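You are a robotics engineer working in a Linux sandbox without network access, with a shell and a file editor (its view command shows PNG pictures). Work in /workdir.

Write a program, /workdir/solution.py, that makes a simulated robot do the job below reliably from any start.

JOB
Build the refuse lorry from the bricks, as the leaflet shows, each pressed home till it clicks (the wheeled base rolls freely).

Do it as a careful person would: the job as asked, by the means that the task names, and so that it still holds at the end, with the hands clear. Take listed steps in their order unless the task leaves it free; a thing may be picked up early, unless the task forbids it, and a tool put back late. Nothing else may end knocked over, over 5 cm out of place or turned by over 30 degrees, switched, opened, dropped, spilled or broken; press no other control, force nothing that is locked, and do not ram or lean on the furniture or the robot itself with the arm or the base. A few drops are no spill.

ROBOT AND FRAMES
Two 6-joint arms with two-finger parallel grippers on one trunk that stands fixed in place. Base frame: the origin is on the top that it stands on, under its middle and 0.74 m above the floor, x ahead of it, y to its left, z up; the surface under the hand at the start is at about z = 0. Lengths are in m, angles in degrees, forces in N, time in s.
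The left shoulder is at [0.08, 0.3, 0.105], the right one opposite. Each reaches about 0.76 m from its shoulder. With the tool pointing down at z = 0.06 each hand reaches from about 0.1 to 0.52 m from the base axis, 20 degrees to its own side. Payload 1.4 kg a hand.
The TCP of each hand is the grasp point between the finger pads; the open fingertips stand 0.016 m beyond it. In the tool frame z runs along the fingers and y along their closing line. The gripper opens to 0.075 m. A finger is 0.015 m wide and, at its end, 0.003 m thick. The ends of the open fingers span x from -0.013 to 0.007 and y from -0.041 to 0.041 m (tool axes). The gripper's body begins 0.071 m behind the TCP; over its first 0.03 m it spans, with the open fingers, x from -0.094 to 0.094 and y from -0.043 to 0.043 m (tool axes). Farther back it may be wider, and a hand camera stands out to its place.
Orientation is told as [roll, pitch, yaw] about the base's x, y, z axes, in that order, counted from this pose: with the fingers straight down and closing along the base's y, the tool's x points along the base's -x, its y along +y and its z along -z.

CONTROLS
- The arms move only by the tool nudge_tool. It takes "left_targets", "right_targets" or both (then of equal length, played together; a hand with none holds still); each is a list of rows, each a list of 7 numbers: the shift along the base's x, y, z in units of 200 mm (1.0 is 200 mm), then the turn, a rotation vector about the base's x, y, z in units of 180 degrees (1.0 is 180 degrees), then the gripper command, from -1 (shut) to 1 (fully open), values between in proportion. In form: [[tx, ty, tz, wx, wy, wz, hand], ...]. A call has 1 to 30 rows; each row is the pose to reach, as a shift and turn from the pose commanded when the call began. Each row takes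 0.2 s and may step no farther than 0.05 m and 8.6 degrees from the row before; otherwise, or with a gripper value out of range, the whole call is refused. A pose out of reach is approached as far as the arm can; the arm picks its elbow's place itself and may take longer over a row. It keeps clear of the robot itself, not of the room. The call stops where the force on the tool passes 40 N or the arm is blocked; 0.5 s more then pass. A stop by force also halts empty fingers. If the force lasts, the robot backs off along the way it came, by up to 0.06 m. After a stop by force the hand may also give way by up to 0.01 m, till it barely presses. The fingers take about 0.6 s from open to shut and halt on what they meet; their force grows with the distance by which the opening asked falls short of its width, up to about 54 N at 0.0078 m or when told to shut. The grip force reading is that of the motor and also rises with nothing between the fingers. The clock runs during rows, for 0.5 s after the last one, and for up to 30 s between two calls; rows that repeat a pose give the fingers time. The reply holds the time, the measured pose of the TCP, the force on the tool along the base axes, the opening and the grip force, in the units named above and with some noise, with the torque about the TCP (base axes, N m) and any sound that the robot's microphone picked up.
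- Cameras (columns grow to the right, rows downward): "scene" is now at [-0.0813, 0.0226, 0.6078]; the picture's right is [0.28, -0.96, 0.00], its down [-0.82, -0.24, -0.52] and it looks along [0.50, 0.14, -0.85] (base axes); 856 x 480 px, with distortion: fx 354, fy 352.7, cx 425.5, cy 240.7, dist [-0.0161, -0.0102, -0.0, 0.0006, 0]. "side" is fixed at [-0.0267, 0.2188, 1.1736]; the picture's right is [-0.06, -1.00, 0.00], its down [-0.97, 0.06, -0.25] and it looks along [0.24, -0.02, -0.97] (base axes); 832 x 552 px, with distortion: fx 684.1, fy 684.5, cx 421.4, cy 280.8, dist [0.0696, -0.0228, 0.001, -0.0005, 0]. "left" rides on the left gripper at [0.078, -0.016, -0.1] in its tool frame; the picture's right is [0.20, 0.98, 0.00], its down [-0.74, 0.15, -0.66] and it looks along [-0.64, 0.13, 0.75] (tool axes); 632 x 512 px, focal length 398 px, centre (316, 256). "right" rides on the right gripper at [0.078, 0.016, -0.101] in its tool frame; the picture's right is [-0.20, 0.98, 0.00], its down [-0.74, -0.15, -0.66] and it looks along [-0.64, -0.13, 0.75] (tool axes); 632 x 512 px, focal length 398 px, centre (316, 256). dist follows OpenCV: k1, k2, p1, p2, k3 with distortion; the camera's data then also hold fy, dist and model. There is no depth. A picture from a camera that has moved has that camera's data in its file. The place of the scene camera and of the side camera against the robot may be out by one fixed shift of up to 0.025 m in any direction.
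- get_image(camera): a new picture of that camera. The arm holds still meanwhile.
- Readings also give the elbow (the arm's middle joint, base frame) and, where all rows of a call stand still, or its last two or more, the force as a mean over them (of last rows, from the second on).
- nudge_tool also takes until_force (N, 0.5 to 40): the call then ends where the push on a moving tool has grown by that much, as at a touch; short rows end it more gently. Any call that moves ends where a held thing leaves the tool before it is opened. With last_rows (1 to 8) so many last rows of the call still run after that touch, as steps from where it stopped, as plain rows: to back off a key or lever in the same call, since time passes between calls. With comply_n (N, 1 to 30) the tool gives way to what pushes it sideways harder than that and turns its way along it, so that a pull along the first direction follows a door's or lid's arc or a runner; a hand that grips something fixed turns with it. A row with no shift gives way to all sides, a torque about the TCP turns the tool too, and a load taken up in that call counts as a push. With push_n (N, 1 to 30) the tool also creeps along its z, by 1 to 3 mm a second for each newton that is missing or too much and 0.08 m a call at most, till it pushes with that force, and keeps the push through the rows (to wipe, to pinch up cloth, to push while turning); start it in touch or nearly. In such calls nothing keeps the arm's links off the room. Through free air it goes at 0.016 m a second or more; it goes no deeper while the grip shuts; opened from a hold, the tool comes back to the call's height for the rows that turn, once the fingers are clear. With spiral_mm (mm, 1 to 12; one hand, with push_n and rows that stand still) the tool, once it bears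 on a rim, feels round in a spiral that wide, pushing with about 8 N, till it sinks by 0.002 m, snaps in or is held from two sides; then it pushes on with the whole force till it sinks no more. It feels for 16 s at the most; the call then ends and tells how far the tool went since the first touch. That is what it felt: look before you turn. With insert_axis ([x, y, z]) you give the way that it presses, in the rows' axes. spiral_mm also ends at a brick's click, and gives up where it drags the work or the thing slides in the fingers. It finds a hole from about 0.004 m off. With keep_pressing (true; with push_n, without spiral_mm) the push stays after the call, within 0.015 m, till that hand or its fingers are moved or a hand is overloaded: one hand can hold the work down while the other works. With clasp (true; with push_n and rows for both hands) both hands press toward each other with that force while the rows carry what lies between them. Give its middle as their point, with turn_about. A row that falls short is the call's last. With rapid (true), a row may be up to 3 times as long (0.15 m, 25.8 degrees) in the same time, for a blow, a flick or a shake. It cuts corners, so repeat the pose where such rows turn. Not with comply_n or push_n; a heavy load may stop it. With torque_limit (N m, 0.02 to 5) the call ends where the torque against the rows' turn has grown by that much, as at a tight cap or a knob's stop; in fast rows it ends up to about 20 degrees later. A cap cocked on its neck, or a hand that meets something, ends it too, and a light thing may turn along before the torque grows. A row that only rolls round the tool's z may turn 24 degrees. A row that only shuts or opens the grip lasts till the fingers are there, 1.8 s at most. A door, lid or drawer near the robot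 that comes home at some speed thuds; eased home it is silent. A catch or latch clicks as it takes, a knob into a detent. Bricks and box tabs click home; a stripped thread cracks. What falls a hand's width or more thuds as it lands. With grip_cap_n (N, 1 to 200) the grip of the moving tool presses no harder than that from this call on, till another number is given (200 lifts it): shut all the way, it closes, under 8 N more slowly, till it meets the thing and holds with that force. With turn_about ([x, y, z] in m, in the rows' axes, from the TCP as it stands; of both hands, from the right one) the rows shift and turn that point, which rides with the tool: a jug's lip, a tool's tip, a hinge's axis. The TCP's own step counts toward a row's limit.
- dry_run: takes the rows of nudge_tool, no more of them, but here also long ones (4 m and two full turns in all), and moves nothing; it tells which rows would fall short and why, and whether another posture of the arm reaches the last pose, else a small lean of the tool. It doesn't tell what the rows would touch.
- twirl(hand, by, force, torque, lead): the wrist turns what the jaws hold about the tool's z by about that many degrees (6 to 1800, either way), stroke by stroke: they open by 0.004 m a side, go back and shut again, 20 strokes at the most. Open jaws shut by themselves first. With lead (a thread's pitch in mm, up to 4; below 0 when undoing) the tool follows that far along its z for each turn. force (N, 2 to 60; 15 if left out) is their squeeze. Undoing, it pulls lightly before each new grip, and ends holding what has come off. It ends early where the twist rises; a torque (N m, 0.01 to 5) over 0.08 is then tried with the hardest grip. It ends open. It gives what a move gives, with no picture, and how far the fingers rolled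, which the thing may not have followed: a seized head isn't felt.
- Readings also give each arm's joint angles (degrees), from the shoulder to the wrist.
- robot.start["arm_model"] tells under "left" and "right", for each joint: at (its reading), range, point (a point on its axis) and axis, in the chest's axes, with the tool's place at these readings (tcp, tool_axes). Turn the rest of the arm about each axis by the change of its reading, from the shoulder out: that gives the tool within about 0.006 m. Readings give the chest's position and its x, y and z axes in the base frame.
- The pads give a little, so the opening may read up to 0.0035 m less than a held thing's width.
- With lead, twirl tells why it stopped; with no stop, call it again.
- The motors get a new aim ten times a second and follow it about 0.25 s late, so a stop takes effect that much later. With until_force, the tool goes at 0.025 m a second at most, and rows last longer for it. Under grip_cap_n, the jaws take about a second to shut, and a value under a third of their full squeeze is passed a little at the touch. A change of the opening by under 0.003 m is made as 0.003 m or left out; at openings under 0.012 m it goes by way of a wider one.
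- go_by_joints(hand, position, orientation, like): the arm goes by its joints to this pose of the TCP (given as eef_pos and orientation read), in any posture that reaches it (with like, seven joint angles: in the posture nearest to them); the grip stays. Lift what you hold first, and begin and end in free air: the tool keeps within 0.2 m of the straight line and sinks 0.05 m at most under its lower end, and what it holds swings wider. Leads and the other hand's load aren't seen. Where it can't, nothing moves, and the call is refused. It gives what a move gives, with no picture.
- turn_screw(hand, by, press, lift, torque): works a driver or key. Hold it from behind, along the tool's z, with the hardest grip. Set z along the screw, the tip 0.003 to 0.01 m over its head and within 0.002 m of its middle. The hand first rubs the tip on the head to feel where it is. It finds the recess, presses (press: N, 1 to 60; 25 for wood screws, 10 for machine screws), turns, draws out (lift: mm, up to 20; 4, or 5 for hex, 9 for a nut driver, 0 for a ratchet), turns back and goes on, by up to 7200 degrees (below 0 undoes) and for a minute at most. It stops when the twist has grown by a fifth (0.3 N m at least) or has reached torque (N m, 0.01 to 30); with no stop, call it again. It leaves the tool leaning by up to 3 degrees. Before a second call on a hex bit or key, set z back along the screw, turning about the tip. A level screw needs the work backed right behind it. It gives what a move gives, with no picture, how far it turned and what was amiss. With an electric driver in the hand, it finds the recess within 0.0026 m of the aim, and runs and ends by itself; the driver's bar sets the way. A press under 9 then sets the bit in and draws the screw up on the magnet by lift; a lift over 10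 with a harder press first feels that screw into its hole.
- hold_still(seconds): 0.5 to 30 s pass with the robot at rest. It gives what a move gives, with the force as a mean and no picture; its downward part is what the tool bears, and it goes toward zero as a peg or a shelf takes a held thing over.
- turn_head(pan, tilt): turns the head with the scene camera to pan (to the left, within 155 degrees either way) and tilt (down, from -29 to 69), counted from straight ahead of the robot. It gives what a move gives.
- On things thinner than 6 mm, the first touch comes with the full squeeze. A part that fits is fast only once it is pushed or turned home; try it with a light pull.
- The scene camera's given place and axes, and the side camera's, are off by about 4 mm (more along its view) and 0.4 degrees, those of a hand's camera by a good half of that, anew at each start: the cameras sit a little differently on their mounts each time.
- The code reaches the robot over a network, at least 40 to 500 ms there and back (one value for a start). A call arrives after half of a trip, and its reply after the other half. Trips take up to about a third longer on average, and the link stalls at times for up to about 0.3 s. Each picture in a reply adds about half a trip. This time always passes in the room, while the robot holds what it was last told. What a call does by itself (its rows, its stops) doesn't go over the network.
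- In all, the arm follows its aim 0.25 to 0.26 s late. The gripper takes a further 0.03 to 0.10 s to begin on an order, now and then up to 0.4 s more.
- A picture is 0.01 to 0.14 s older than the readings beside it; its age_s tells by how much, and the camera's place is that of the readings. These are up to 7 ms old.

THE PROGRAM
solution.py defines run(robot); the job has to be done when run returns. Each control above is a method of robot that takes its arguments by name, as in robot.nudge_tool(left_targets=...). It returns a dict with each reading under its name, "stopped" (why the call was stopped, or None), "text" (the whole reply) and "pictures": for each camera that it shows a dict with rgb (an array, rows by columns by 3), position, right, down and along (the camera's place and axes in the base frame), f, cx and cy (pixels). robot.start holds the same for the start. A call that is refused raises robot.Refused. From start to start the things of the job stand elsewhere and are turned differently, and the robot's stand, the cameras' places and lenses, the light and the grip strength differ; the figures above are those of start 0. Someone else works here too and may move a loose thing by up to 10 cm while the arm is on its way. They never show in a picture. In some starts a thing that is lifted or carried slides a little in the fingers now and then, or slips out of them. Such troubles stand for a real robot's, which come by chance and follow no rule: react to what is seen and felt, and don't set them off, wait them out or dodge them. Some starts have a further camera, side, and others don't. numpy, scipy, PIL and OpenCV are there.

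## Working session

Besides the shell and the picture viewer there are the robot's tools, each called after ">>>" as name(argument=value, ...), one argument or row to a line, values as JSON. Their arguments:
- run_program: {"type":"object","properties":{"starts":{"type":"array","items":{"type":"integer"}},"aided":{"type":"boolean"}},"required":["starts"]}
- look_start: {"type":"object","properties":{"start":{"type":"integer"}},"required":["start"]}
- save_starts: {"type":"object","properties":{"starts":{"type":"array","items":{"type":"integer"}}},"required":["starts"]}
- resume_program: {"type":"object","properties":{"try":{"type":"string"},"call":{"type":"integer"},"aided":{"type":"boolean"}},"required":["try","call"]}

Start 0 reads:
t: 0.0
left_eef_pos: [0.3979, 0.2943, 0.118]
left_orientation: [-0.6, 0.7, 0.2]
left_contact_force: [0.8, 0.0, 0.1]
left_moment: [0.02, 0.0, 0.02]
left_finger_gap: 0.075
left_finger_force: 0.1
left_joint angles: [0.6, 25.3, 0.0, 75.3, 80.1, 89.4, 0.8]
left_elbow: [0.1929, 0.2989, 0.344]
right_eef_pos: [0.398, -0.2946, 0.1251]
right_orientation: [0.7, 0.5, -0.3]
right_contact_force: [-0.7, 0.0, -0.3]
right_moment: [-0.01, 0.0, 0.0]
right_finger_gap: 0.075
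right_finger_force: 0.0
right_joint angles: [0.5, 25.4, 0.0, 73.5, 81.6, 89.3, 0.7]
right_elbow: [0.193, -0.299, 0.3439]
chest position: [0.0, -0.0, 0.1049]
chest axes: [[1.0, 0.0, 0.0], [0.0, 1.0, 0.0], [0.0, 0.0, 1.0]]
head pan, tilt: [16.0, 58.6]
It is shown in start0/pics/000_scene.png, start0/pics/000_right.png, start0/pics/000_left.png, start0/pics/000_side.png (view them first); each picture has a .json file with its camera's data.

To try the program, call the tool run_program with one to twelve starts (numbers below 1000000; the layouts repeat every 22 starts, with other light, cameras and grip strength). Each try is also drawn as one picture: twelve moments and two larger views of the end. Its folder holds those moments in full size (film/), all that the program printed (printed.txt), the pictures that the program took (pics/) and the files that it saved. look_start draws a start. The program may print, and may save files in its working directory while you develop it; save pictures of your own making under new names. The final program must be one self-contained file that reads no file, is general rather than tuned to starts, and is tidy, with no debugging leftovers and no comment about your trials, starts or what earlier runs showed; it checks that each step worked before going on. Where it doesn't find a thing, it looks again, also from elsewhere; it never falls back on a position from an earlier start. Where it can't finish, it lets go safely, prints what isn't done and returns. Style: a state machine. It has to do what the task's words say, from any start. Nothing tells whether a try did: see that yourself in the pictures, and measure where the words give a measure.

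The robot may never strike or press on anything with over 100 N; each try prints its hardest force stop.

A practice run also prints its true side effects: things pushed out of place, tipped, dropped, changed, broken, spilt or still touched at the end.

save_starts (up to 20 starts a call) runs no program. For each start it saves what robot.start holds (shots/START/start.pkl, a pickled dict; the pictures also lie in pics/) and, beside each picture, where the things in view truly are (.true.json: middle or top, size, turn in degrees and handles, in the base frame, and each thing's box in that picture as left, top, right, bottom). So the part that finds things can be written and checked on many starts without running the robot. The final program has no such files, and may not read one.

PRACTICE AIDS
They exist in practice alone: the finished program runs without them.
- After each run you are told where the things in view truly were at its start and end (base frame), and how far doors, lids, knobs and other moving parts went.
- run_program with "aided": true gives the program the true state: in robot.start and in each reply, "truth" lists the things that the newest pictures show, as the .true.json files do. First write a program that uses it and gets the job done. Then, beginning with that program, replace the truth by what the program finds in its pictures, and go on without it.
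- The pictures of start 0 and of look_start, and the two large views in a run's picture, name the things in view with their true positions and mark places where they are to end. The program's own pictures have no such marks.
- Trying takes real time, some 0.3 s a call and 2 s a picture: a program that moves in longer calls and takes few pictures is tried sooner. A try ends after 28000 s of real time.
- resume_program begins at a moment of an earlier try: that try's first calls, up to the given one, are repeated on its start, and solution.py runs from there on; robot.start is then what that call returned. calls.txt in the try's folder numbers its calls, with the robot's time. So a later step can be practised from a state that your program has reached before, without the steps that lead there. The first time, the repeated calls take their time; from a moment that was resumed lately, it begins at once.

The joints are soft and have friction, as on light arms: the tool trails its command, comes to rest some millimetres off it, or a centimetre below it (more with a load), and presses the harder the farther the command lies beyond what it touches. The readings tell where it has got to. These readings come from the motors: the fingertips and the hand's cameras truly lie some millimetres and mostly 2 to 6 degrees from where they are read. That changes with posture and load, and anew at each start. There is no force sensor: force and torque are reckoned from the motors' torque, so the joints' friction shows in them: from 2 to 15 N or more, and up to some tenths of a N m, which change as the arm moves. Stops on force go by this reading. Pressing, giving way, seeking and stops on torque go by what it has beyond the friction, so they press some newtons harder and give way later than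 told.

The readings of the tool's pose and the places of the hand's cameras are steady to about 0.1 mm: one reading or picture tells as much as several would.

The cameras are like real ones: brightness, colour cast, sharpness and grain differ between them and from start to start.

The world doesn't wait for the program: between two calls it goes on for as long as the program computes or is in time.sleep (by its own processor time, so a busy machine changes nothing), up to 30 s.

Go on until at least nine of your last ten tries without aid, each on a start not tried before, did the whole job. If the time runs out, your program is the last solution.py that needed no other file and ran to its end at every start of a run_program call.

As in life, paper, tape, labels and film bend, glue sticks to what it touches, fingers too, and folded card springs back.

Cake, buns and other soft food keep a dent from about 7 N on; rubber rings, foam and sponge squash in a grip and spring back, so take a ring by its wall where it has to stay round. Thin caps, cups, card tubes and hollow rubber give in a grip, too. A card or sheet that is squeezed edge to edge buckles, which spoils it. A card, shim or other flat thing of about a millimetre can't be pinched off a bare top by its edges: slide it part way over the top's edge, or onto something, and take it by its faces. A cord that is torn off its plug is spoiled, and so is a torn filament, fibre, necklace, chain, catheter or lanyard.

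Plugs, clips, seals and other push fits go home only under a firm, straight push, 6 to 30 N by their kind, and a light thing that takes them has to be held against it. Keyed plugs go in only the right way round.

```bash
cd /workdir; ls -laR . | head -60; nproc; free -g; python3 -c "import cv2, numpy, scipy; print(cv2.__version__, numpy.__version__, scipy.__version__)"; python3 --version
```

```text
.:
total 16
drwxr-xr-x  4 agent agent 4096 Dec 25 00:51 .
drwxr-xr-x 22 root  root  4096 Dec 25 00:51 ..
drwxr-xr-x  2 agent agent 4096 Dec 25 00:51 pics
drwxr-xr-x  3 agent agent 4096 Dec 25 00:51 start0

./pics:
total 8
drwxr-xr-x 2 agent agent 4096 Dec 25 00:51 .
drwxr-xr-x 4 agent agent 4096 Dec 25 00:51 ..

./start0:
total 12
drwxr-xr-x 3 agent agent 4096 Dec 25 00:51 .
drwxr-xr-x 4 agent agent 4096 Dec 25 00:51 ..
drwxr-xr-x 2 agent agent 4096 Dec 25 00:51 pics

./start0/pics:
total 1988
drwxr-xr-x 2 agent agent   4096 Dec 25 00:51 .
drwxr-xr-x 3 agent agent   4096 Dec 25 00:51 ..
-rw-r--r-- 1 agent agent    198 Jan  1  1970 000_left.json
-rw-r--r-- 1 agent agent 395546 Jan  1  1970 000_left.png
-rw-r--r-- 1 agent agent    197 Jan  1  1970 000_right.json
-rw-r--r-- 1 agent agent 325842 Jan  1  1970 000_right.png
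-rw-r--r-- 1 agent agent    275 Jan  1  1970 000_scene.json
-rw-r--r-- 1 agent agent 562214 Jan  1  1970 000_scene.png
-rw-r--r-- 1 agent agent    276 Jan  1  1970 000_side.json
-rw-r--r-- 1 agent agent 720409 Jan  1  1970 000_side.png
2
               total        used        free      shared  buff/cache   available
Mem:               3           0           3           0           0           3
Swap:              0           0           0
4.12.0 2.3.5 1.16.1
Python 3.13.15
```

View /workdir/start0/pics/000_scene.png

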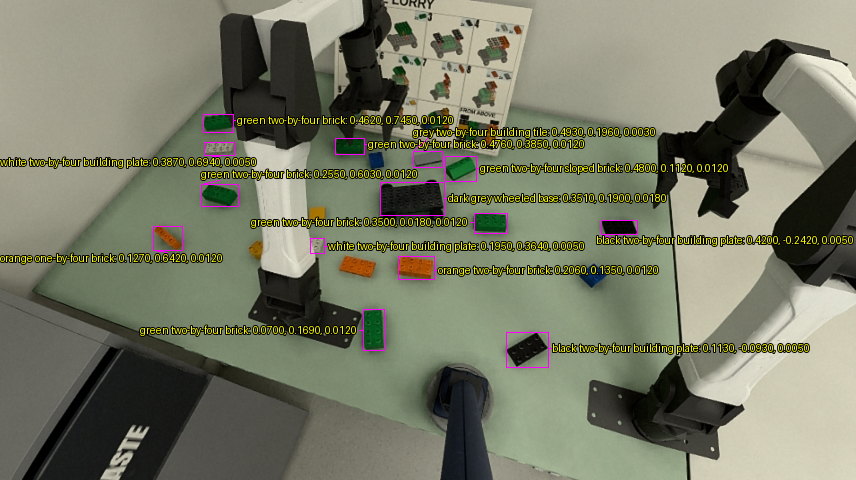

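View /workdir/start0/pics/000_right.png

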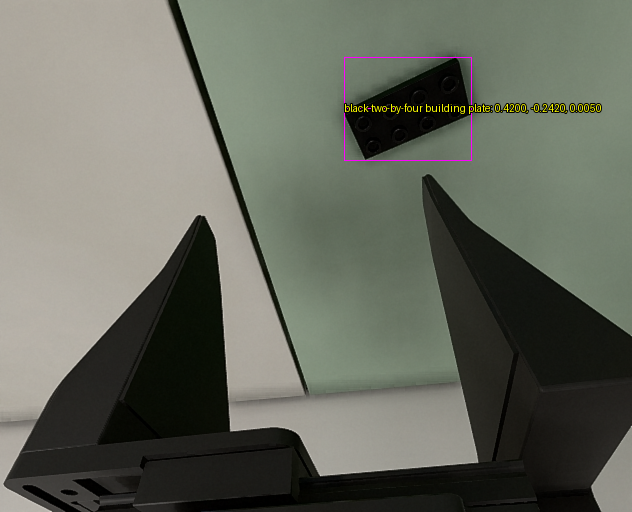

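View /workdir/start0/pics/000_left.png

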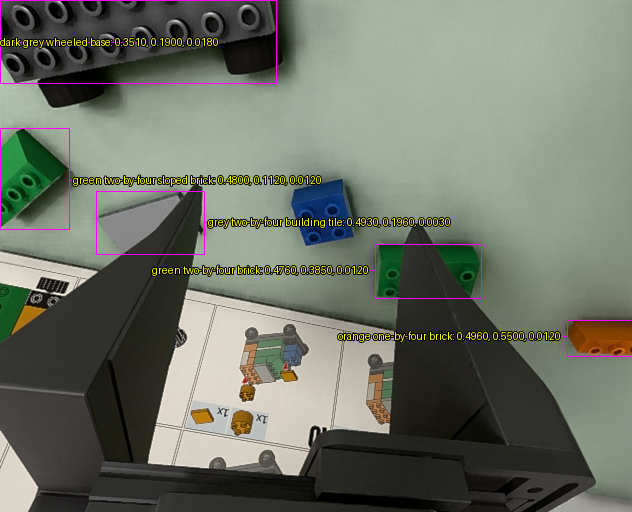

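View /workdir/start0/pics/000_side.png

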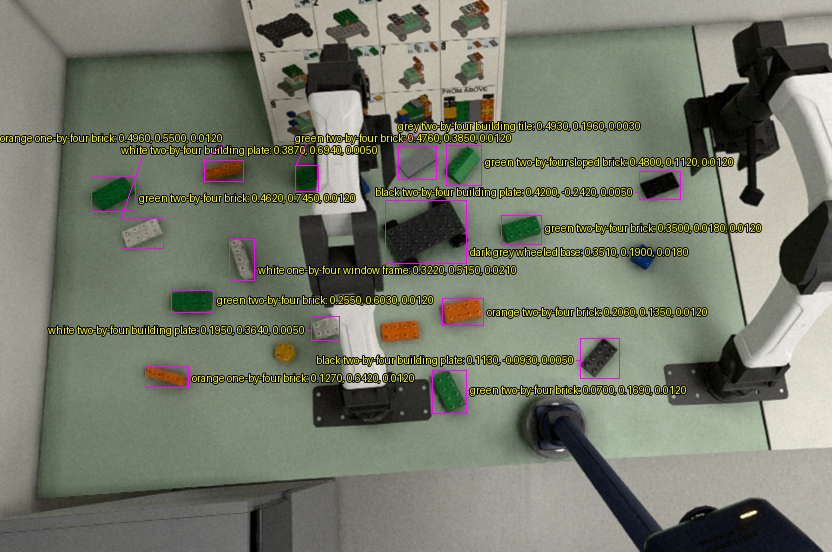

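>>> save_starts(
  starts=[0,1,2,3,4,5,6,7,8,9,10,11,12,13,14,15,16,17,18,19],
)

```text
shots/0: start.pkl, pics/000_scene.true.json, pics/000_right.true.json, pics/000_left.true.json, pics/000_side.true.json
shots/1: start.pkl, pics/000_scene.true.json, pics/000_right.true.json, pics/000_left.true.json, pics/000_side.true.json
shots/2: start.pkl, pics/000_scene.true.json, pics/000_right.true.json, pics/000_left.true.json, pics/000_side.true.json
shots/3: start.pkl, pics/000_scene.true.json, pics/000_right.true.json, pics/000_left.true.json, pics/000_side.true.json
shots/4: start.pkl, pics/000_scene.true.json, pics/000_right.true.json, pics/000_left.true.json, pics/000_side.true.json
shots/5: start.pkl, pics/000_scene.true.json, pics/000_right.true.json, pics/000_left.true.json, pics/000_side.true.json
shots/6: start.pkl, pics/000_scene.true.json, pics/000_right.true.json, pics/000_left.true.json, pics/000_side.true.json
shots/7: start.pkl, pics/000_scene.true.json, pics/000_right.true.json, pics/000_left.true.json, pics/000_side.true.json
shots/8: start.pkl, pics/000_scene.true.json, pics/000_right.true.json, pics/000_left.true.json, pics/000_side.true.json
shots/9: start.pkl, pics/000_scene.true.json, pics/000_right.true.json, pics/000_left.true.json, pics/000_side.true.json
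shots/10: start.pkl, pics/000_scene.true.json, pics/000_right.true.json, pics/000_left.true.json, pics/000_side.true.json
shots/11: start.pkl, pics/000_scene.true.json, pics/000_right.true.json, pics/000_left.true.json, pics/000_side.true.json
shots/12: start.pkl, pics/000_scene.true.json, pics/000_right.true.json, pics/000_left.true.json, pics/000_side.true.json
shots/13: start.pkl, pics/000_scene.true.json, pics/000_right.true.json, pics/000_left.true.json, pics/000_side.true.json
shots/14: start.pkl, pics/000_scene.true.json, pics/000_right.true.json, pics/000_left.true.json, pics/000_side.true.json
shots/15: start.pkl, pics/000_scene.true.json, pics/000_right.true.json, pics/000_left.true.json, pics/000_side.true.json
shots/16: start.pkl, pics/000_scene.true.json, pics/000_right.true.json, pics/000_left.true.json, pics/000_side.true.json
shots/17: start.pkl, pics/000_scene.true.json, pics/000_right.true.json, pics/000_left.true.json, pics/000_side.true.json
shots/18: start.pkl, pics/000_scene.true.json, pics/000_right.true.json, pics/000_left.true.json, pics/000_side.true.json
shots/19: start.pkl, pics/000_scene.true.json, pics/000_right.true.json, pics/000_left.true.json, pics/000_side.true.json
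```

```bash
cd /workdir; cat start0/pics/*.json
```

```text
{"position": [0.3208, 0.2796, 0.2196], "right": [-0.2076, 0.9782, -0.007], "down": [0.7465, 0.1631, 0.6451], "along": [0.6321, 0.1287, -0.7641], "f": 397.5, "cx": 316.0, "cy": 256.0, "age_s": 0.017}{"position": [0.3219, -0.2784, 0.2266], "right": [0.2072, 0.9782, 0.01], "down": [0.7447, -0.1644, 0.6468], "along": [0.6344, -0.1266, -0.7626], "f": 397.5, "cx": 316.0, "cy": 256.0, "age_s": 0.03}{"position": [-0.0813, 0.0226, 0.6078], "right": [0.2762, -0.9611, 0.0], "down": [-0.8204, -0.2357, -0.521], "along": [0.5007, 0.1439, -0.8536], "f": 354.0, "cx": 425.5, "cy": 240.7, "fy": 352.7, "dist": [-0.0161, -0.0102, -0.0, 0.0006, 0], "model": "radial", "age_s": 0.034}{"position": [-0.0267, 0.2188, 1.1736], "right": [-0.062, -0.9981, 0.0], "down": [-0.9676, 0.0602, -0.2451], "along": [0.2446, -0.0152, -0.9695], "f": 684.1, "cx": 421.4, "cy": 280.8, "fy": 684.5, "dist": [0.0696, -0.0228, 0.001, -0.0005, 0], "model": "radial", "age_s": 0.11}
```

```bash
cd /workdir; ls -la shots/0 shots/0/pics; cat shots/0/pics/000_side.true.json; echo; python3 -c "
import pickle
d=pickle.load(open('shots/0/start.pkl','rb'))
for k,v in d.items():
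    if k=='pictures':
        for c,p in v.items(): print(c,{kk:(vv.shape if kk=='rgb' else vv) for kk,vv in p.items()})
    else: print(k,':',v)
"
```

```text
shots/0:
total 4464
drwxr-xr-x  3 agent agent    4096 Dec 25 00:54 .
drwxr-xr-x 22 agent agent    4096 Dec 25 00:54 ..
drwxr-xr-x  2 agent agent    4096 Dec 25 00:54 pics
-rw-r--r--  1 agent agent 4557232 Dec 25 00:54 start.pkl

shots/0/pics:
total 2012
drwxr-xr-x 2 agent agent   4096 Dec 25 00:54 .
drwxr-xr-x 3 agent agent   4096 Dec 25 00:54 ..
-rw-r--r-- 1 agent agent    198 Jan  1  1970 000_left.json
-rw-r--r-- 1 agent agent 401209 Jan  1  1970 000_left.png
-rw-r--r-- 1 agent agent   2682 Jan  1  1970 000_left.true.json
-rw-r--r-- 1 agent agent    197 Jan  1  1970 000_right.json
-rw-r--r-- 1 agent agent 345143 Jan  1  1970 000_right.png
-rw-r--r-- 1 agent agent   2574 Jan  1  1970 000_right.true.json
-rw-r--r-- 1 agent agent    275 Jan  1  1970 000_scene.json
-rw-r--r-- 1 agent agent 548712 Jan  1  1970 000_scene.png
-rw-r--r-- 1 agent agent   2952 Jan  1  1970 000_scene.true.json
-rw-r--r-- 1 agent agent    276 Jan  1  1970 000_side.json
-rw-r--r-- 1 agent agent 719040 Jan  1  1970 000_side.png
-rw-r--r-- 1 agent agent   3009 Jan  1  1970 000_side.true.json
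{"time_s": 0.0, "things": [{"name": "dark grey wheeled base", "centre": [0.351, 0.19, 0.018], "size": [0.128, 0.09, 0.036], "yaw": 114.0, "tilt": 0, "foot_top_z": [0.0, 0.036], "box": [385, 200, 466, 263]}, {"name": "green two-by-four brick", "centre": [0.255, 0.603, 0.012], "size": [0.064, 0.032, 0.023], "yaw": -91.0, "tilt": 0, "foot_top_z": [0.0, 0.023], "box": [171, 290, 213, 312]}, {"name": "green two-by-four brick", "centre": [0.35, 0.018, 0.012], "size": [0.064, 0.032, 0.023], "yaw": -77.0, "tilt": 0, "foot_top_z": [0.0, 0.023], "box": [501, 215, 541, 244]}, {"name": "black two-by-four building plate", "centre": [0.113, -0.093, 0.005], "size": [0.064, 0.032, 0.011], "yaw": 135.0, "tilt": 0, "foot_top_z": [0.0, 0.011], "box": [580, 338, 619, 378]}, {"name": "black two-by-four building plate", "centre": [0.42, -0.242, 0.005], "size": [0.064, 0.032, 0.011], "yaw": 108.0, "tilt": 0, "foot_top_z": [0.0, 0.011], "box": [639, 171, 680, 199]}, {"name": "orange two-by-four brick", "centre": [0.206, 0.135, 0.012], "size": [0.064, 0.032, 0.023], "yaw": 98.0, "tilt": 0, "foot_top_z": [0.0, 0.023], "box": [442, 298, 483, 325]}, {"name": "white two-by-four building plate", "centre": [0.195, 0.364, 0.005], "size": [0.064, 0.032, 0.011], "yaw": -78.0, "tilt": 0, "foot_top_z": [0.0, 0.011], "box": [311, 316, 339, 340]}, {"name": "white two-by-four building plate", "centre": [0.387, 0.694, 0.005], "size": [0.064, 0.032, 0.011], "yaw": 111.0, "tilt": 0, "foot_top_z": [0.0, 0.011], "box": [121, 218, 163, 248]}, {"name": "green two-by-four brick", "centre": [0.462, 0.745, 0.012], "size": [0.064, 0.032, 0.023], "yaw": 119.0, "tilt": 0, "foot_top_z": [0.0, 0.023], "box": [91, 176, 135, 211]}, {"name": "green two-by-four brick", "centre": [0.476, 0.385, 0.012], "size": [0.064, 0.032, 0.023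], "yaw": 104.0, "tilt": 0, "foot_top_z": [0.0, 0.023], "box": [295, 165, 318, 191]}, {"name": "green two-by-four sloped brick", "centre": [0.48, 0.112, 0.012], "size": [0.032, 0.064, 0.023], "yaw": -131.0, "tilt": 0, "foot_top_z": [0.0, 0.023], "box": [446, 145, 481, 185]}, {"name": "green two-by-four brick", "centre": [0.07, 0.169, 0.012], "size": [0.064, 0.032, 0.023], "yaw": 23.0, "tilt": 0, "foot_top_z": [0.0, 0.023], "box": [432, 370, 466, 413]}, {"name": "orange one-by-four brick", "centre": [0.496, 0.55, 0.012], "size": [0.064, 0.016, 0.023], "yaw": 103.0, "tilt": 0, "foot_top_z": [0.0, 0.023], "box": [204, 160, 243, 181]}, {"name": "orange one-by-four brick", "centre": [0.127, 0.642, 0.012], "size": [0.064, 0.016, 0.023], "yaw": -109.0, "tilt": 0, "foot_top_z": [0.0, 0.023], "box": [145, 366, 188, 387]}, {"name": "white one-by-four window frame", "centre": [0.322, 0.515, 0.021], "size": [0.064, 0.016, 0.043], "yaw": -163.0, "tilt": 0, "foot_top_z": [0.0, 0.043], "box": [229, 239, 254, 280]}, {"name": "grey two-by-four building tile", "centre": [0.493, 0.196, 0.003], "size": [0.064, 0.032, 0.006], "yaw": 122.0, "tilt": 0, "foot_top_z": [0.0, 0.006], "box": [398, 146, 436, 179]}]}
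stopped : None
text : t: 0.0
left_eef_pos: [0.3979, 0.2943, 0.118]
left_orientation: [-0.6, 0.7, 0.2]
left_contact_force: [0.8, 0.0, 0.1]
left_moment: [0.02, 0.0, 0.02]
left_finger_gap: 0.075
left_finger_force: 0.1
left_joint angles: [0.6, 25.3, 0.0, 75.3, 80.1, 89.4, 0.8]
left_elbow: [0.1929, 0.2989, 0.344]
right_eef_pos: [0.398, -0.2946, 0.1251]
right_orientation: [0.7, 0.5, -0.3]
right_contact_force: [-0.7, 0.0, -0.3]
right_moment: [-0.01, 0.0, 0.0]
right_finger_gap: 0.075
right_finger_force: 0.0
right_joint angles: [0.5, 25.4, 0.0, 73.5, 81.6, 89.3, 0.7]
right_elbow: [0.193, -0.299, 0.3439]
chest position: [0.0, -0.0, 0.1049]
chest axes: [[1.0, 0.0, 0.0], [0.0, 1.0, 0.0], [0.0, 0.0, 1.0]]
head pan, tilt: [16.0, 58.6]
t : 0.0
left_eef_pos : [0.3979, 0.2943, 0.118]
left_orientation : [-0.6, 0.7, 0.2]
left_contact_force : [0.8, 0.0, 0.1]
left_moment : [0.02, 0.0, 0.02]
left_finger_gap : 0.075
left_finger_force : 0.1
left_joint angles : [0.6, 25.3, 0.0, 75.3, 80.1, 89.4, 0.8]
left_elbow : [0.1929, 0.2989, 0.344]
right_eef_pos : [0.398, -0.2946, 0.1251]
right_orientation : [0.7, 0.5, -0.3]
right_contact_force : [-0.7, 0.0, -0.3]
right_moment : [-0.01, 0.0, 0.0]
right_finger_gap : 0.075
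right_finger_force : 0.0
right_joint angles : [0.5, 25.4, 0.0, 73.5, 81.6, 89.3, 0.7]
right_elbow : [0.193, -0.299, 0.3439]
chest position : [0.0, -0.0, 0.1049]
chest axes : [[1.0, 0.0, 0.0], [0.0, 1.0, 0.0], [0.0, 0.0, 1.0]]
head pan, tilt : [16.0, 58.6]
scene {'position': array([-0.0813,  0.0226,  0.6078]), 'right': array([ 0.2762, -0.9611,  0.    ]), 'down': array([-0.8204, -0.2357, -0.521 ]), 'along': array([ 0.5007,  0.1439, -0.8536]), 'f': 354.0, 'cx': 425.5, 'cy': 240.7, 'fy': 352.7, 'dist': array([-0.0161, -0.0102, -0.    ,  0.0006,  0.    ]), 'model': 'radial', 'age_s': 0.034, 'rgb': (480, 856, 3)}
right {'position': array([ 0.3219, -0.2784,  0.2266]), 'right': array([0.2072, 0.9782, 0.01  ]), 'down': array([ 0.7447, -0.1644,  0.6468]), 'along': array([ 0.6344, -0.1266, -0.7626]), 'f': 397.5, 'cx': 316.0, 'cy': 256.0, 'age_s': 0.03, 'rgb': (512, 632, 3)}
left {'position': array([0.3208, 0.2796, 0.2196]), 'right': array([-0.2076,  0.9782, -0.007 ]), 'down': array([0.7465, 0.1631, 0.6451]), 'along': array([ 0.6321,  0.1287, -0.7641]), 'f': 397.5, 'cx': 316.0, 'cy': 256.0, 'age_s': 0.017, 'rgb': (512, 632, 3)}
side {'position': array([-0.0267,  0.2188,  1.1736]), 'right': array([-0.062 , -0.9981,  0.    ]), 'down': array([-0.9676,  0.0602, -0.2451]), 'along': array([ 0.2446, -0.0152, -0.9695]), 'f': 684.1, 'cx': 421.4, 'cy': 280.8, 'fy': 684.5, 'dist': array([ 0.0696, -0.0228,  0.001 , -0.0005,  0.    ]), 'model': 'radial', 'age_s': 0.11, 'rgb': (552, 832, 3)}
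arm_model : {'left': {'at': [0.56, 25.29, 0.0, 75.29, 80.1, 89.44, 0.8], 'range': [[-148.0, 173.0], [-88.0, 118.0], [0.0, 0.0], [2.0, 175.0], [-88.0, 88.0], [2.0, 178.0], [-118.0, 118.0]], 'point': [[0.06, 0.3, -0.0409], [0.08, 0.2998, 0.0], [0.08, 0.2998, 0.0], [0.1928, 0.2987, 0.2387], [0.4446, 0.2962, 0.2528], [0.4832, 0.2958, 0.1783], [0.4433, 0.2959, 0.1435]], 'axis': [[0.0, 0.0, -1.0], [0.0098, 1.0, 0.0], [0.0, 0.0, 0.0], [0.0098, 1.0, 0.0], [0.0098, 1.0, 0.0], [0.9999, -0.0098, -0.0118], [0.0119, 0.0097, 0.9999]], 'slides': [False, False, False, False, False, False, False], 'tcp': [0.3978, 0.2944, 0.013], 'tool_axes': [[-0.9999, -0.0042, 0.0119], [-0.0043, 0.9999, -0.0096], [-0.0119, -0.0097, -0.9999]]}, 'right': {'at': [0.48, 25.35, 0.0, 73.54, 81.64, 89.25, 0.73], 'range': [[-148.0, 173.0], [-88.0, 118.0], [0.0, 0.0], [2.0, 175.0], [-88.0, 88.0], [2.0, 178.0], [-118.0, 118.0]], 'point': [[0.06, -0.3, -0.0409], [0.08, -0.2998, 0.0], [0.08, -0.2998, 0.0], [0.193, -0.2989, 0.2386], [0.4444, -0.2968, 0.26], [0.4832, -0.2965, 0.1856], [0.4433, -0.2964, 0.1507]], 'axis': [[0.0, 0.0, 1.0], [-0.0083, 1.0, 0.0], [0.0, 0.0, 0.0], [-0.0083, 1.0, 0.0], [-0.0083, 1.0, 0.0], [-0.9999, -0.0083, 0.0094], [-0.0095, 0.013, -0.9999]], 'slides': [False, False, False, False, False, False, False], 'tcp': [0.3981, -0.2945, 0.0202], 'tool_axes': [[-0.9999, 0.0045, 0.0095], [0.0046, 0.9999, 0.0129], [-0.0095, 0.013, -0.9999]]}}
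```

>>> save_starts(
  starts=[20,21,22,23],
)

```text
shots/20: start.pkl, pics/000_scene.true.json, pics/000_right.true.json, pics/000_left.true.json, pics/000_side.true.json
shots/21: start.pkl, pics/000_scene.true.json, pics/000_right.true.json, pics/000_left.true.json, pics/000_side.true.json
shots/22: start.pkl, pics/000_scene.true.json, pics/000_right.true.json, pics/000_left.true.json, pics/000_side.true.json
shots/23: start.pkl, pics/000_scene.true.json, pics/000_right.true.json, pics/000_left.true.json, pics/000_side.true.json
```

```bash
cd /workdir; cat > /tmp/a.py <<'E'
import pickle,json,glob,os
for s in range(24):
    d=pickle.load(open(f'shots/{s}/start.pkl','rb'))
    th={}
    for f in glob.glob(f'shots/{s}/pics/*.true.json'):
        for t in json.load(open(f))['things']:
            th[(t['name'],tuple(t['centre']))]=t
    print('=====',s,list(d['pictures'].keys()),d['head pan, tilt'],d['left_eef_pos'],d['right_eef_pos'],len(th), d['pictures']['scene']['position'], d['pictures']['scene']['f'])
    if s in (0,1,2,3,22):
        for k in sorted(th): print('  ',k,th[k]['size'],th[k]['yaw'],th[k]['tilt'])
E
python3 /tmp/a.py
```

```text
===== 0 ['scene', 'right', 'left', 'side'] [16.0, 58.6] [0.3979, 0.2943, 0.118] [0.398, -0.2946, 0.1251] 16 [-0.0813  0.0226  0.6078] 354.0
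   ('black two-by-four building plate', (0.113, -0.093, 0.005)) [0.064, 0.032, 0.011] 135.0 0
   ('black two-by-four building plate', (0.42, -0.242, 0.005)) [0.064, 0.032, 0.011] 108.0 0
   ('dark grey wheeled base', (0.351, 0.19, 0.018)) [0.128, 0.09, 0.036] 114.0 0
   ('green two-by-four brick', (0.07, 0.169, 0.012)) [0.064, 0.032, 0.023] 23.0 0
   ('green two-by-four brick', (0.255, 0.603, 0.012)) [0.064, 0.032, 0.023] -91.0 0
   ('green two-by-four brick', (0.35, 0.018, 0.012)) [0.064, 0.032, 0.023] -77.0 0
   ('green two-by-four brick', (0.462, 0.745, 0.012)) [0.064, 0.032, 0.023] 119.0 0
   ('green two-by-four brick', (0.476, 0.385, 0.012)) [0.064, 0.032, 0.023] 104.0 0
   ('green two-by-four sloped brick', (0.48, 0.112, 0.012)) [0.032, 0.064, 0.023] -131.0 0
   ('grey two-by-four building tile', (0.493, 0.196, 0.003)) [0.064, 0.032, 0.006] 122.0 0
   ('orange one-by-four brick', (0.127, 0.642, 0.012)) [0.064, 0.016, 0.023] -109.0 0
   ('orange one-by-four brick', (0.496, 0.55, 0.012)) [0.064, 0.016, 0.023] 103.0 0
   ('orange two-by-four brick', (0.206, 0.135, 0.012)) [0.064, 0.032, 0.023] 98.0 0
   ('white one-by-four window frame', (0.322, 0.515, 0.021)) [0.064, 0.016, 0.043] -163.0 0
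   ('white two-by-four building plate', (0.195, 0.364, 0.005)) [0.064, 0.032, 0.011] -78.0 0
   ('white two-by-four building plate', (0.387, 0.694, 0.005)) [0.064, 0.032, 0.011] 111.0 0
===== 1 ['scene', 'right', 'left', 'side'] [16.0, 60.6] [0.187, 0.6299, 0.1143] [0.3981, -0.2948, 0.1256] 16 [-0.0843  0.0217  0.605 ] 393.3
   ('black two-by-four building plate', (0.334, -0.006, 0.005)) [0.064, 0.032, 0.011] 175.0 0
   ('black two-by-four building plate', (0.497, -0.07, 0.005)) [0.064, 0.032, 0.011] 36.0 0
   ('dark grey wheeled base', (0.312, 0.204, 0.018)) [0.128, 0.09, 0.036] -79.0 0
   ('green two-by-four brick', (0.131, -0.052, 0.012)) [0.064, 0.032, 0.023] -127.0 0
   ('green two-by-four brick', (0.189, 0.637, 0.012)) [0.064, 0.032, 0.023] -4.0 0
   ('green two-by-four brick', (0.368, -0.266, 0.012)) [0.064, 0.032, 0.023] -136.0 0
   ('green two-by-four brick', (0.416, 0.67, 0.012)) [0.064, 0.032, 0.023] 62.0 0
   ('green two-by-four brick', (0.472, 0.394, 0.012)) [0.064, 0.032, 0.023] 81.0 0
   ('green two-by-four sloped brick', (0.223, -0.148, 0.012)) [0.032, 0.064, 0.023] 93.0 0
   ('grey two-by-four building tile', (0.28, 0.382, 0.003)) [0.064, 0.032, 0.006] 155.0 0
   ('orange one-by-four brick', (0.184, 0.358, 0.012)) [0.064, 0.016, 0.023] -43.0 0
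   ('orange one-by-four brick', (0.58, 0.57, 0.012)) [0.064, 0.016, 0.023] -118.0 0
   ('orange two-by-four brick', (0.439, 0.04, 0.012)) [0.064, 0.032, 0.023] -11.0 0
   ('white one-by-four window frame', (0.409, 0.34, 0.021)) [0.064, 0.016, 0.043] -120.0 0
   ('white two-by-four building plate', (0.321, 0.693, 0.005)) [0.064, 0.032, 0.011] 170.0 0
   ('white two-by-four building plate', (0.66, 0.659, 0.005)) [0.064, 0.032, 0.011] 67.0 0
===== 2 ['scene', 'right', 'left', 'side'] [26.5, 63.4] [0.397, 0.2942, 0.1143] [0.3979, -0.2954, 0.1223] 16 [-0.0934  0.0331  0.6012] 388.2
   ('black two-by-four building plate', (0.22, -0.031, 0.005)) [0.064, 0.032, 0.011] 110.0 0
   ('black two-by-four building plate', (0.313, -0.247, 0.005)) [0.064, 0.032, 0.011] -27.0 0
   ('dark grey wheeled base', (0.397, 0.287, 0.018)) [0.128, 0.09, 0.036] 26.0 0
   ('green two-by-four brick', (0.057, -0.093, 0.012)) [0.064, 0.032, 0.023] -72.0 0
   ('green two-by-four brick', (0.129, 0.674, 0.012)) [0.064, 0.032, 0.023] 168.0 0
   ('green two-by-four brick', (0.197, 0.075, 0.012)) [0.064, 0.032, 0.023] -141.0 0
   ('green two-by-four brick', (0.421, 0.443, 0.012)) [0.064, 0.032, 0.023] -129.0 0
   ('green two-by-four brick', (0.427, 0.581, 0.012)) [0.064, 0.032, 0.023] 167.0 0
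   ('green two-by-four sloped brick', (0.389, 0.163, 0.012)) [0.032, 0.064, 0.023] 105.0 0
   ('grey two-by-four building tile', (0.449, 0.661, 0.003)) [0.064, 0.032, 0.006] -81.0 0
   ('orange one-by-four brick', (0.298, 0.471, 0.012)) [0.064, 0.016, 0.023] -141.0 0
   ('orange one-by-four brick', (0.601, 0.555, 0.012)) [0.064, 0.016, 0.023] -51.0 0
   ('orange two-by-four brick', (0.448, 0.048, 0.012)) [0.064, 0.032, 0.023] -118.0 0
   ('white one-by-four window frame', (0.422, 0.753, 0.021)) [0.064, 0.016, 0.043] -137.0 0
   ('white two-by-four building plate', (0.154, 0.594, 0.005)) [0.064, 0.032, 0.011] -69.0 0
   ('white two-by-four building plate', (0.288, 0.623, 0.005)) [0.064, 0.032, 0.011] 170.0 0
===== 3 ['scene', 'right', 'left', 'side'] [20.8, 57.6] [0.3979, 0.2945, 0.1143] [0.3985, -0.2942, 0.1217] 16 [-0.082   0.0296  0.6093] 415.6
   ('black two-by-four building plate', (0.161, -0.142, 0.005)) [0.064, 0.032, 0.011] -177.0 0
   ('black two-by-four building plate', (0.398, 0.056, 0.005)) [0.064, 0.032, 0.011] 168.0 0
   ('dark grey wheeled base', (0.338, 0.219, 0.018)) [0.128, 0.09, 0.036] 156.0 0
   ('green two-by-four brick', (0.1, 0.143, 0.012)) [0.064, 0.032, 0.023] 104.0 0
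   ('green two-by-four brick', (0.162, 0.245, 0.012)) [0.064, 0.032, 0.023] -62.0 0
   ('green two-by-four brick', (0.175, 0.667, 0.012)) [0.064, 0.032, 0.023] 179.0 0
   ('green two-by-four brick', (0.278, 0.4, 0.012)) [0.064, 0.032, 0.023] 142.0 0
   ('green two-by-four brick', (0.321, -0.02, 0.012)) [0.064, 0.032, 0.023] -172.0 0
   ('green two-by-four sloped brick', (0.181, 0.129, 0.012)) [0.032, 0.064, 0.023] -19.0 0
   ('grey two-by-four building tile', (0.475, 0.597, 0.003)) [0.064, 0.032, 0.006] 45.0 0
   ('orange one-by-four brick', (0.152, 0.489, 0.012)) [0.064, 0.016, 0.023] -10.0 0
   ('orange one-by-four brick', (0.346, 0.492, 0.012)) [0.064, 0.016, 0.023] 178.0 0
   ('orange two-by-four brick', (0.25, -0.117, 0.012)) [0.064, 0.032, 0.023] 105.0 0
   ('white one-by-four window frame', (0.537, 0.47, 0.021)) [0.064, 0.016, 0.043] -94.0 0
   ('white two-by-four building plate', (0.141, 0.41, 0.005)) [0.064, 0.032, 0.011] 4.0 0
   ('white two-by-four building plate', (0.254, 0.542, 0.005)) [0.064, 0.032, 0.011] -111.0 0
===== 4 ['scene', 'right', 'left', 'side'] [2.8, 56.3] [0.3972, 0.2946, 0.1146] [0.3986, -0.2949, 0.1221] 16 [-0.0748  0.0042  0.6111] 346.2
===== 5 ['scene', 'right', 'left', 'side'] [31.5, 62.6] [0.1865, 0.6298, 0.1088] [0.3973, -0.295, 0.122] 16 [-0.0955  0.0396  0.6023] 373.7
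===== 6 ['scene', 'right', 'left', 'side'] [29.1, 61.8] [0.3977, 0.2939, 0.1161] [0.3977, -0.2948, 0.1234] 16 [-0.0927  0.0376  0.6035] 392.1
===== 7 ['scene', 'right', 'left', 'side'] [11.8, 57.1] [0.1864, 0.6296, 0.1091] [0.3979, -0.2947, 0.1217] 16 [-0.0776  0.0172  0.61  ] 340.7
===== 8 ['scene', 'right', 'left', 'side'] [24.3, 56.7] [0.3975, 0.2946, 0.116] [0.3977, -0.2951, 0.1226] 16 [-0.0828  0.0348  0.6106] 410.2
===== 9 ['scene', 'right', 'left', 'side'] [29.5, 62.9] [0.3985, 0.2942, 0.111] [0.3984, -0.2944, 0.1218] 16 [-0.0946  0.037   0.6018] 345.8
===== 10 ['scene', 'right', 'left', 'side'] [6.3, 61.3] [0.3973, 0.2946, 0.1066] [0.398, -0.2951, 0.122] 16 [-0.0827  0.0085  0.6041] 341.6
===== 11 ['scene', 'right', 'left', 'side'] [32.3, 50.2] [0.3981, 0.2949, 0.114] [0.3983, -0.2946, 0.1216] 16 [-0.0808  0.0501  0.6208] 392.6
===== 12 ['scene', 'right', 'left', 'side'] [-0.8, 55.6] [0.3985, 0.2943, 0.1185] [0.3986, -0.2951, 0.1213] 16 [-0.0737 -0.0011  0.6122] 411.3
===== 13 ['scene', 'right', 'left', 'side'] [18.4, 62.0] [0.3985, 0.2943, 0.1147] [0.399, -0.2944, 0.1219] 16 [-0.0873  0.0242  0.6031] 336.3
===== 14 ['scene', 'right', 'left', 'side'] [19.0, 59.7] [0.398, 0.2938, 0.1143] [0.3977, -0.2948, 0.1219] 16 [-0.0841  0.0261  0.6063] 387.0
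===== 15 ['scene', 'right', 'left', 'side'] [-10.9, 50.6] [0.3973, 0.2943, 0.1147] [0.3986, -0.2945, 0.1219] 16 [-0.0686 -0.0175  0.62  ] 336.1
===== 16 ['scene', 'right', 'left', 'side'] [16.4, 59.3] [0.3983, 0.294, 0.1233] [0.3979, -0.2947, 0.1184] 16 [-0.0828  0.0211  0.6068] 403.1
===== 17 ['scene', 'right', 'left', 'side'] [32.8, 49.1] [0.3975, 0.2945, 0.1147] [0.3983, -0.2948, 0.122] 16 [-0.0802  0.0515  0.6225] 340.3
===== 18 ['scene', 'right', 'left', 'side'] [16.1, 65.3] [0.3973, 0.2944, 0.1147] [0.3978, -0.2952, 0.1223] 16 [-0.0915  0.0198  0.5989] 414.1
===== 19 ['scene', 'right', 'left', 'side'] [-14.4, 62.6] [0.3979, 0.295, 0.1148] [0.3983, -0.2943, 0.122] 16 [-0.0866 -0.0188  0.6023] 352.8
===== 20 ['scene', 'right', 'left', 'side'] [17.5, 55.7] [0.3983, 0.2937, 0.1176] [0.3978, -0.2949, 0.1241] 16 [-0.0779  0.026   0.6121] 372.7
===== 21 ['scene', 'right', 'left', 'side'] [27.2, 62.9] [0.3984, 0.2945, 0.1115] [0.3982, -0.2952, 0.122] 16 [-0.0932  0.0343  0.6018] 338.2
===== 22 ['scene', 'right', 'left', 'side'] [25.8, 58.3] [0.3977, 0.2946, 0.118] [0.3981, -0.2945, 0.125] 16 [-0.0858  0.0358  0.6083] 364.5
   ('black two-by-four building plate', (0.113, -0.093, 0.005)) [0.064, 0.032, 0.011] 135.0 0
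   ('black two-by-four building plate', (0.42, -0.242, 0.005)) [0.064, 0.032, 0.011] 108.0 0
   ('dark grey wheeled base', (0.351, 0.19, 0.018)) [0.128, 0.09, 0.036] 114.0 0
   ('green two-by-four brick', (0.07, 0.169, 0.012)) [0.064, 0.032, 0.023] 23.0 0
   ('green two-by-four brick', (0.255, 0.603, 0.012)) [0.064, 0.032, 0.023] -91.0 0
   ('green two-by-four brick', (0.35, 0.018, 0.012)) [0.064, 0.032, 0.023] -77.0 0
   ('green two-by-four brick', (0.462, 0.745, 0.012)) [0.064, 0.032, 0.023] 119.0 0
   ('green two-by-four brick', (0.476, 0.385, 0.012)) [0.064, 0.032, 0.023] 104.0 0
   ('green two-by-four sloped brick', (0.48, 0.112, 0.012)) [0.032, 0.064, 0.023] -131.0 0
   ('grey two-by-four building tile', (0.493, 0.196, 0.003)) [0.064, 0.032, 0.006] 122.0 0
   ('orange one-by-four brick', (0.127, 0.642, 0.012)) [0.064, 0.016, 0.023] -109.0 0
   ('orange one-by-four brick', (0.496, 0.55, 0.012)) [0.064, 0.016, 0.023] 103.0 0
   ('orange two-by-four brick', (0.206, 0.135, 0.012)) [0.064, 0.032, 0.023] 98.0 0
   ('white one-by-four window frame', (0.322, 0.515, 0.021)) [0.064, 0.016, 0.043] -163.0 0
   ('white two-by-four building plate', (0.195, 0.364, 0.005)) [0.064, 0.032, 0.011] -78.0 0
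   ('white two-by-four building plate', (0.387, 0.694, 0.005)) [0.064, 0.032, 0.011] 111.0 0
===== 23 ['scene', 'right', 'left', 'side'] [24.0, 58.9] [0.1867, 0.6298, 0.1139] [0.398, -0.2947, 0.1257] 16 [-0.0855  0.0331  0.6074] 361.2
```

```bash
cd /workdir; mkdir -p dev; cat > /tmp/b.py <<'E'
import cv2, numpy as np
for k in range(4):
    ims=[cv2.imread(f'shots/{s}/pics/000_scene.png') for s in range(k*6,k*6+6)]
    ims=[cv2.resize(i,(856,480)) for i in ims]
    m=np.vstack([np.hstack(ims[i:i+2]) for i in (0,2,4)])
    cv2.imwrite(f'dev/m{k}.png',m)
E
python3 /tmp/b.py
```

```text
(no output)
```

View /workdir/dev/m0.png

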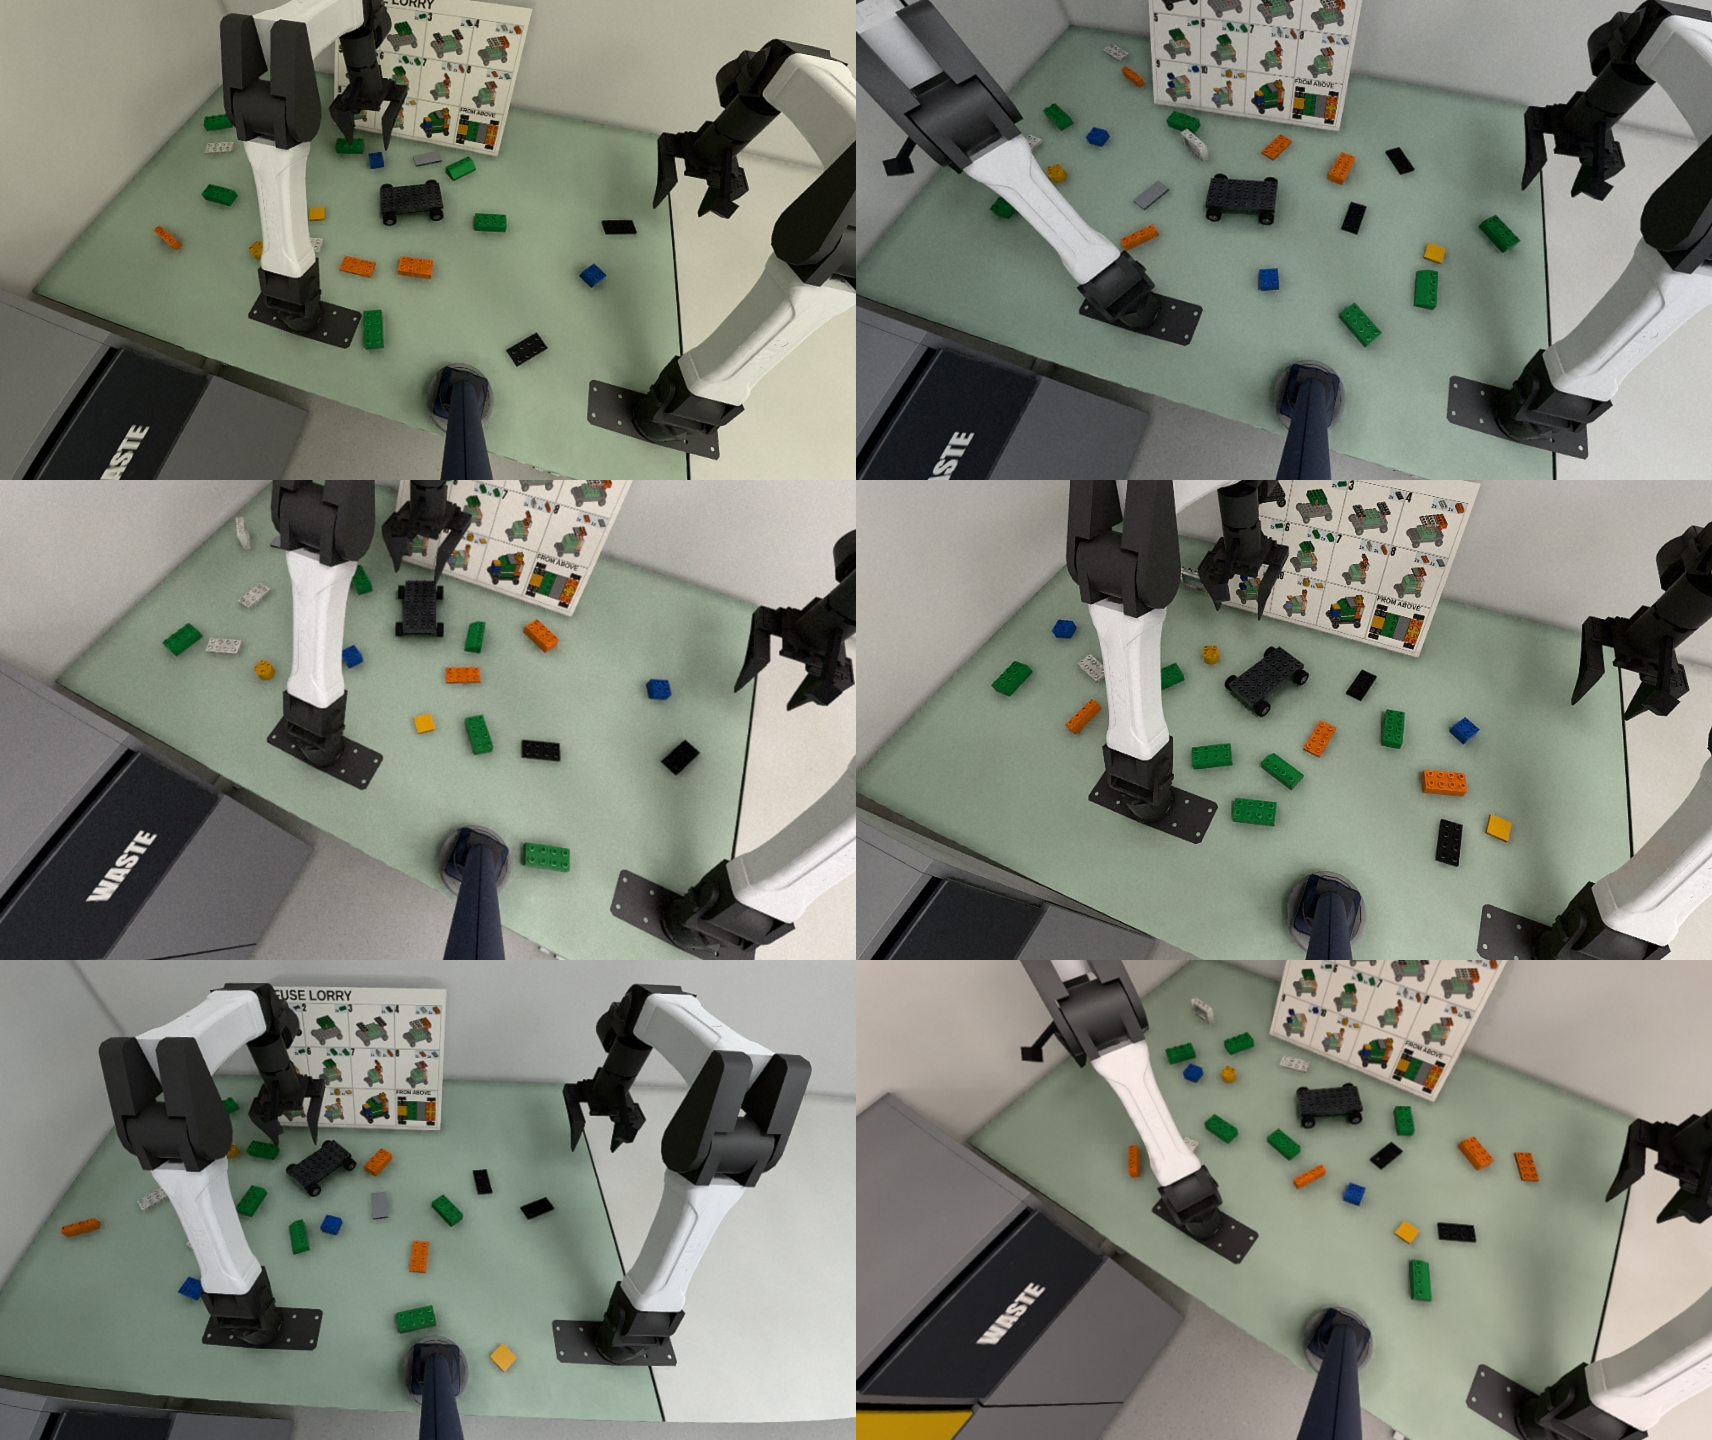

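```bash
cd /workdir; cat > /tmp/c.py <<'E'
import pickle,json,glob,os,numpy as np
P=[]
for s in range(22):
    th={}
    for f in glob.glob(f'shots/{s}/pics/*.true.json'):
        for t in json.load(open(f))['things']:
            th[(t['name'],tuple(t['centre']))]=t
    b=[t for t in th.values() if 'base' in t['name']][0]
    C=np.array([t['centre'][:2] for t in th.values()])
    r=np.hypot(C[:,0]-0.06,C[:,1]-0.3)
    D=np.linalg.norm(C[:,None]-C[None],axis=2)+np.eye(len(C))
    print(s,b['centre'],b['yaw'],'r',r.min().round(3),r.max().round(3),'x',C[:,0].min(),C[:,0].max(),'y',C[:,1].min(),C[:,1].max(),'mind',D.min().round(3),set(t['tilt'] for t in th.values()), set(t['name'] for t in th.values()).__len__())
E
python3 /tmp/c.py
python3 - <<'E'
import cv2
im=cv2.imread('/workdir/shots/1/pics/000_side.png')
cv2.imwrite('/workdir/dev/t.png',im)
E
```

```text
0 [0.351, 0.19, 0.018] 114.0 r 0.131 0.651 x 0.07 0.496 y -0.242 0.745 mind 0.085 {0} 9
1 [0.312, 0.204, 0.018] -79.0 r 0.137 0.699 x 0.131 0.66 y -0.266 0.693 mind 0.083 {0} 9
2 [0.397, 0.287, 0.018] 26.0 r 0.263 0.603 x 0.057 0.601 y -0.247 0.753 mind 0.083 {0} 9
3 [0.338, 0.219, 0.018] 156.0 r 0.116 0.51 x 0.1 0.537 y -0.142 0.667 mind 0.08 {0} 9
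4 [0.406, 0.267, 0.018] -41.0 r 0.174 0.595 x 0.083 0.593 y -0.205 0.738 mind 0.085 {0} 9
5 [0.412, 0.237, 0.018] 128.0 r 0.162 0.579 x 0.09 0.515 y -0.095 0.773 mind 0.089 {0} 9
6 [0.322, 0.168, 0.018] 0.0 r 0.112 0.598 x 0.117 0.354 y -0.246 0.702 mind 0.087 {0} 9
7 [0.331, 0.231, 0.018] -24.0 r 0.138 0.642 x 0.135 0.577 y -0.15 0.752 mind 0.084 {0} 9
8 [0.312, 0.183, 0.018] -84.0 r 0.136 0.556 x 0.103 0.592 y -0.232 0.691 mind 0.091 {0} 9
9 [0.329, 0.262, 0.018] 81.0 r 0.165 0.601 x 0.12 0.47 y -0.139 0.681 mind 0.067 {0} 9
10 [0.37, 0.083, 0.018] -3.0 r 0.193 0.754 x 0.059 0.453 y -0.408 0.512 mind 0.071 {0} 9
11 [0.356, 0.227, 0.018] -73.0 r 0.136 0.612 x 0.132 0.612 y -0.121 0.678 mind 0.086 {0} 9
12 [0.314, -0.135, 0.018] 73.0 r 0.167 0.84 x 0.085 0.518 y -0.485 0.377 mind 0.081 {0} 9
13 [0.326, 0.237, 0.018] -82.0 r 0.146 0.62 x 0.091 0.591 y -0.236 0.62 mind 0.089 {0} 9
14 [0.371, 0.271, 0.018] -131.0 r 0.093 0.635 x 0.141 0.605 y -0.213 0.757 mind 0.076 {0} 9
15 [0.294, -0.088, 0.018] -76.0 r 0.123 0.854 x 0.107 0.611 y -0.46 0.386 mind 0.084 {0} 9
16 [0.338, 0.242, 0.018] -127.0 r 0.11 0.661 x 0.06 0.618 y -0.225 0.759 mind 0.095 {0} 9
17 [0.375, 0.217, 0.018] 91.0 r 0.12 0.62 x 0.093 0.605 y -0.18 0.679 mind 0.077 {0} 9
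18 [0.258, 0.106, 0.018] 115.0 r 0.137 0.673 x -0.022 0.505 y -0.287 0.498 mind 0.075 {0} 9
19 [0.32, -0.024, 0.018] 33.0 r 0.116 0.843 x 0.073 0.536 y -0.507 0.303 mind 0.08 {0} 9
20 [0.397, 0.307, 0.018] 150.0 r 0.112 0.642 x 0.108 0.491 y -0.253 0.691 mind 0.109 {0} 9
21 [0.412, 0.217, 0.018] -106.0 r 0.23 0.658 x 0.21 0.627 y -0.185 0.729 mind 0.081 {0} 9
```

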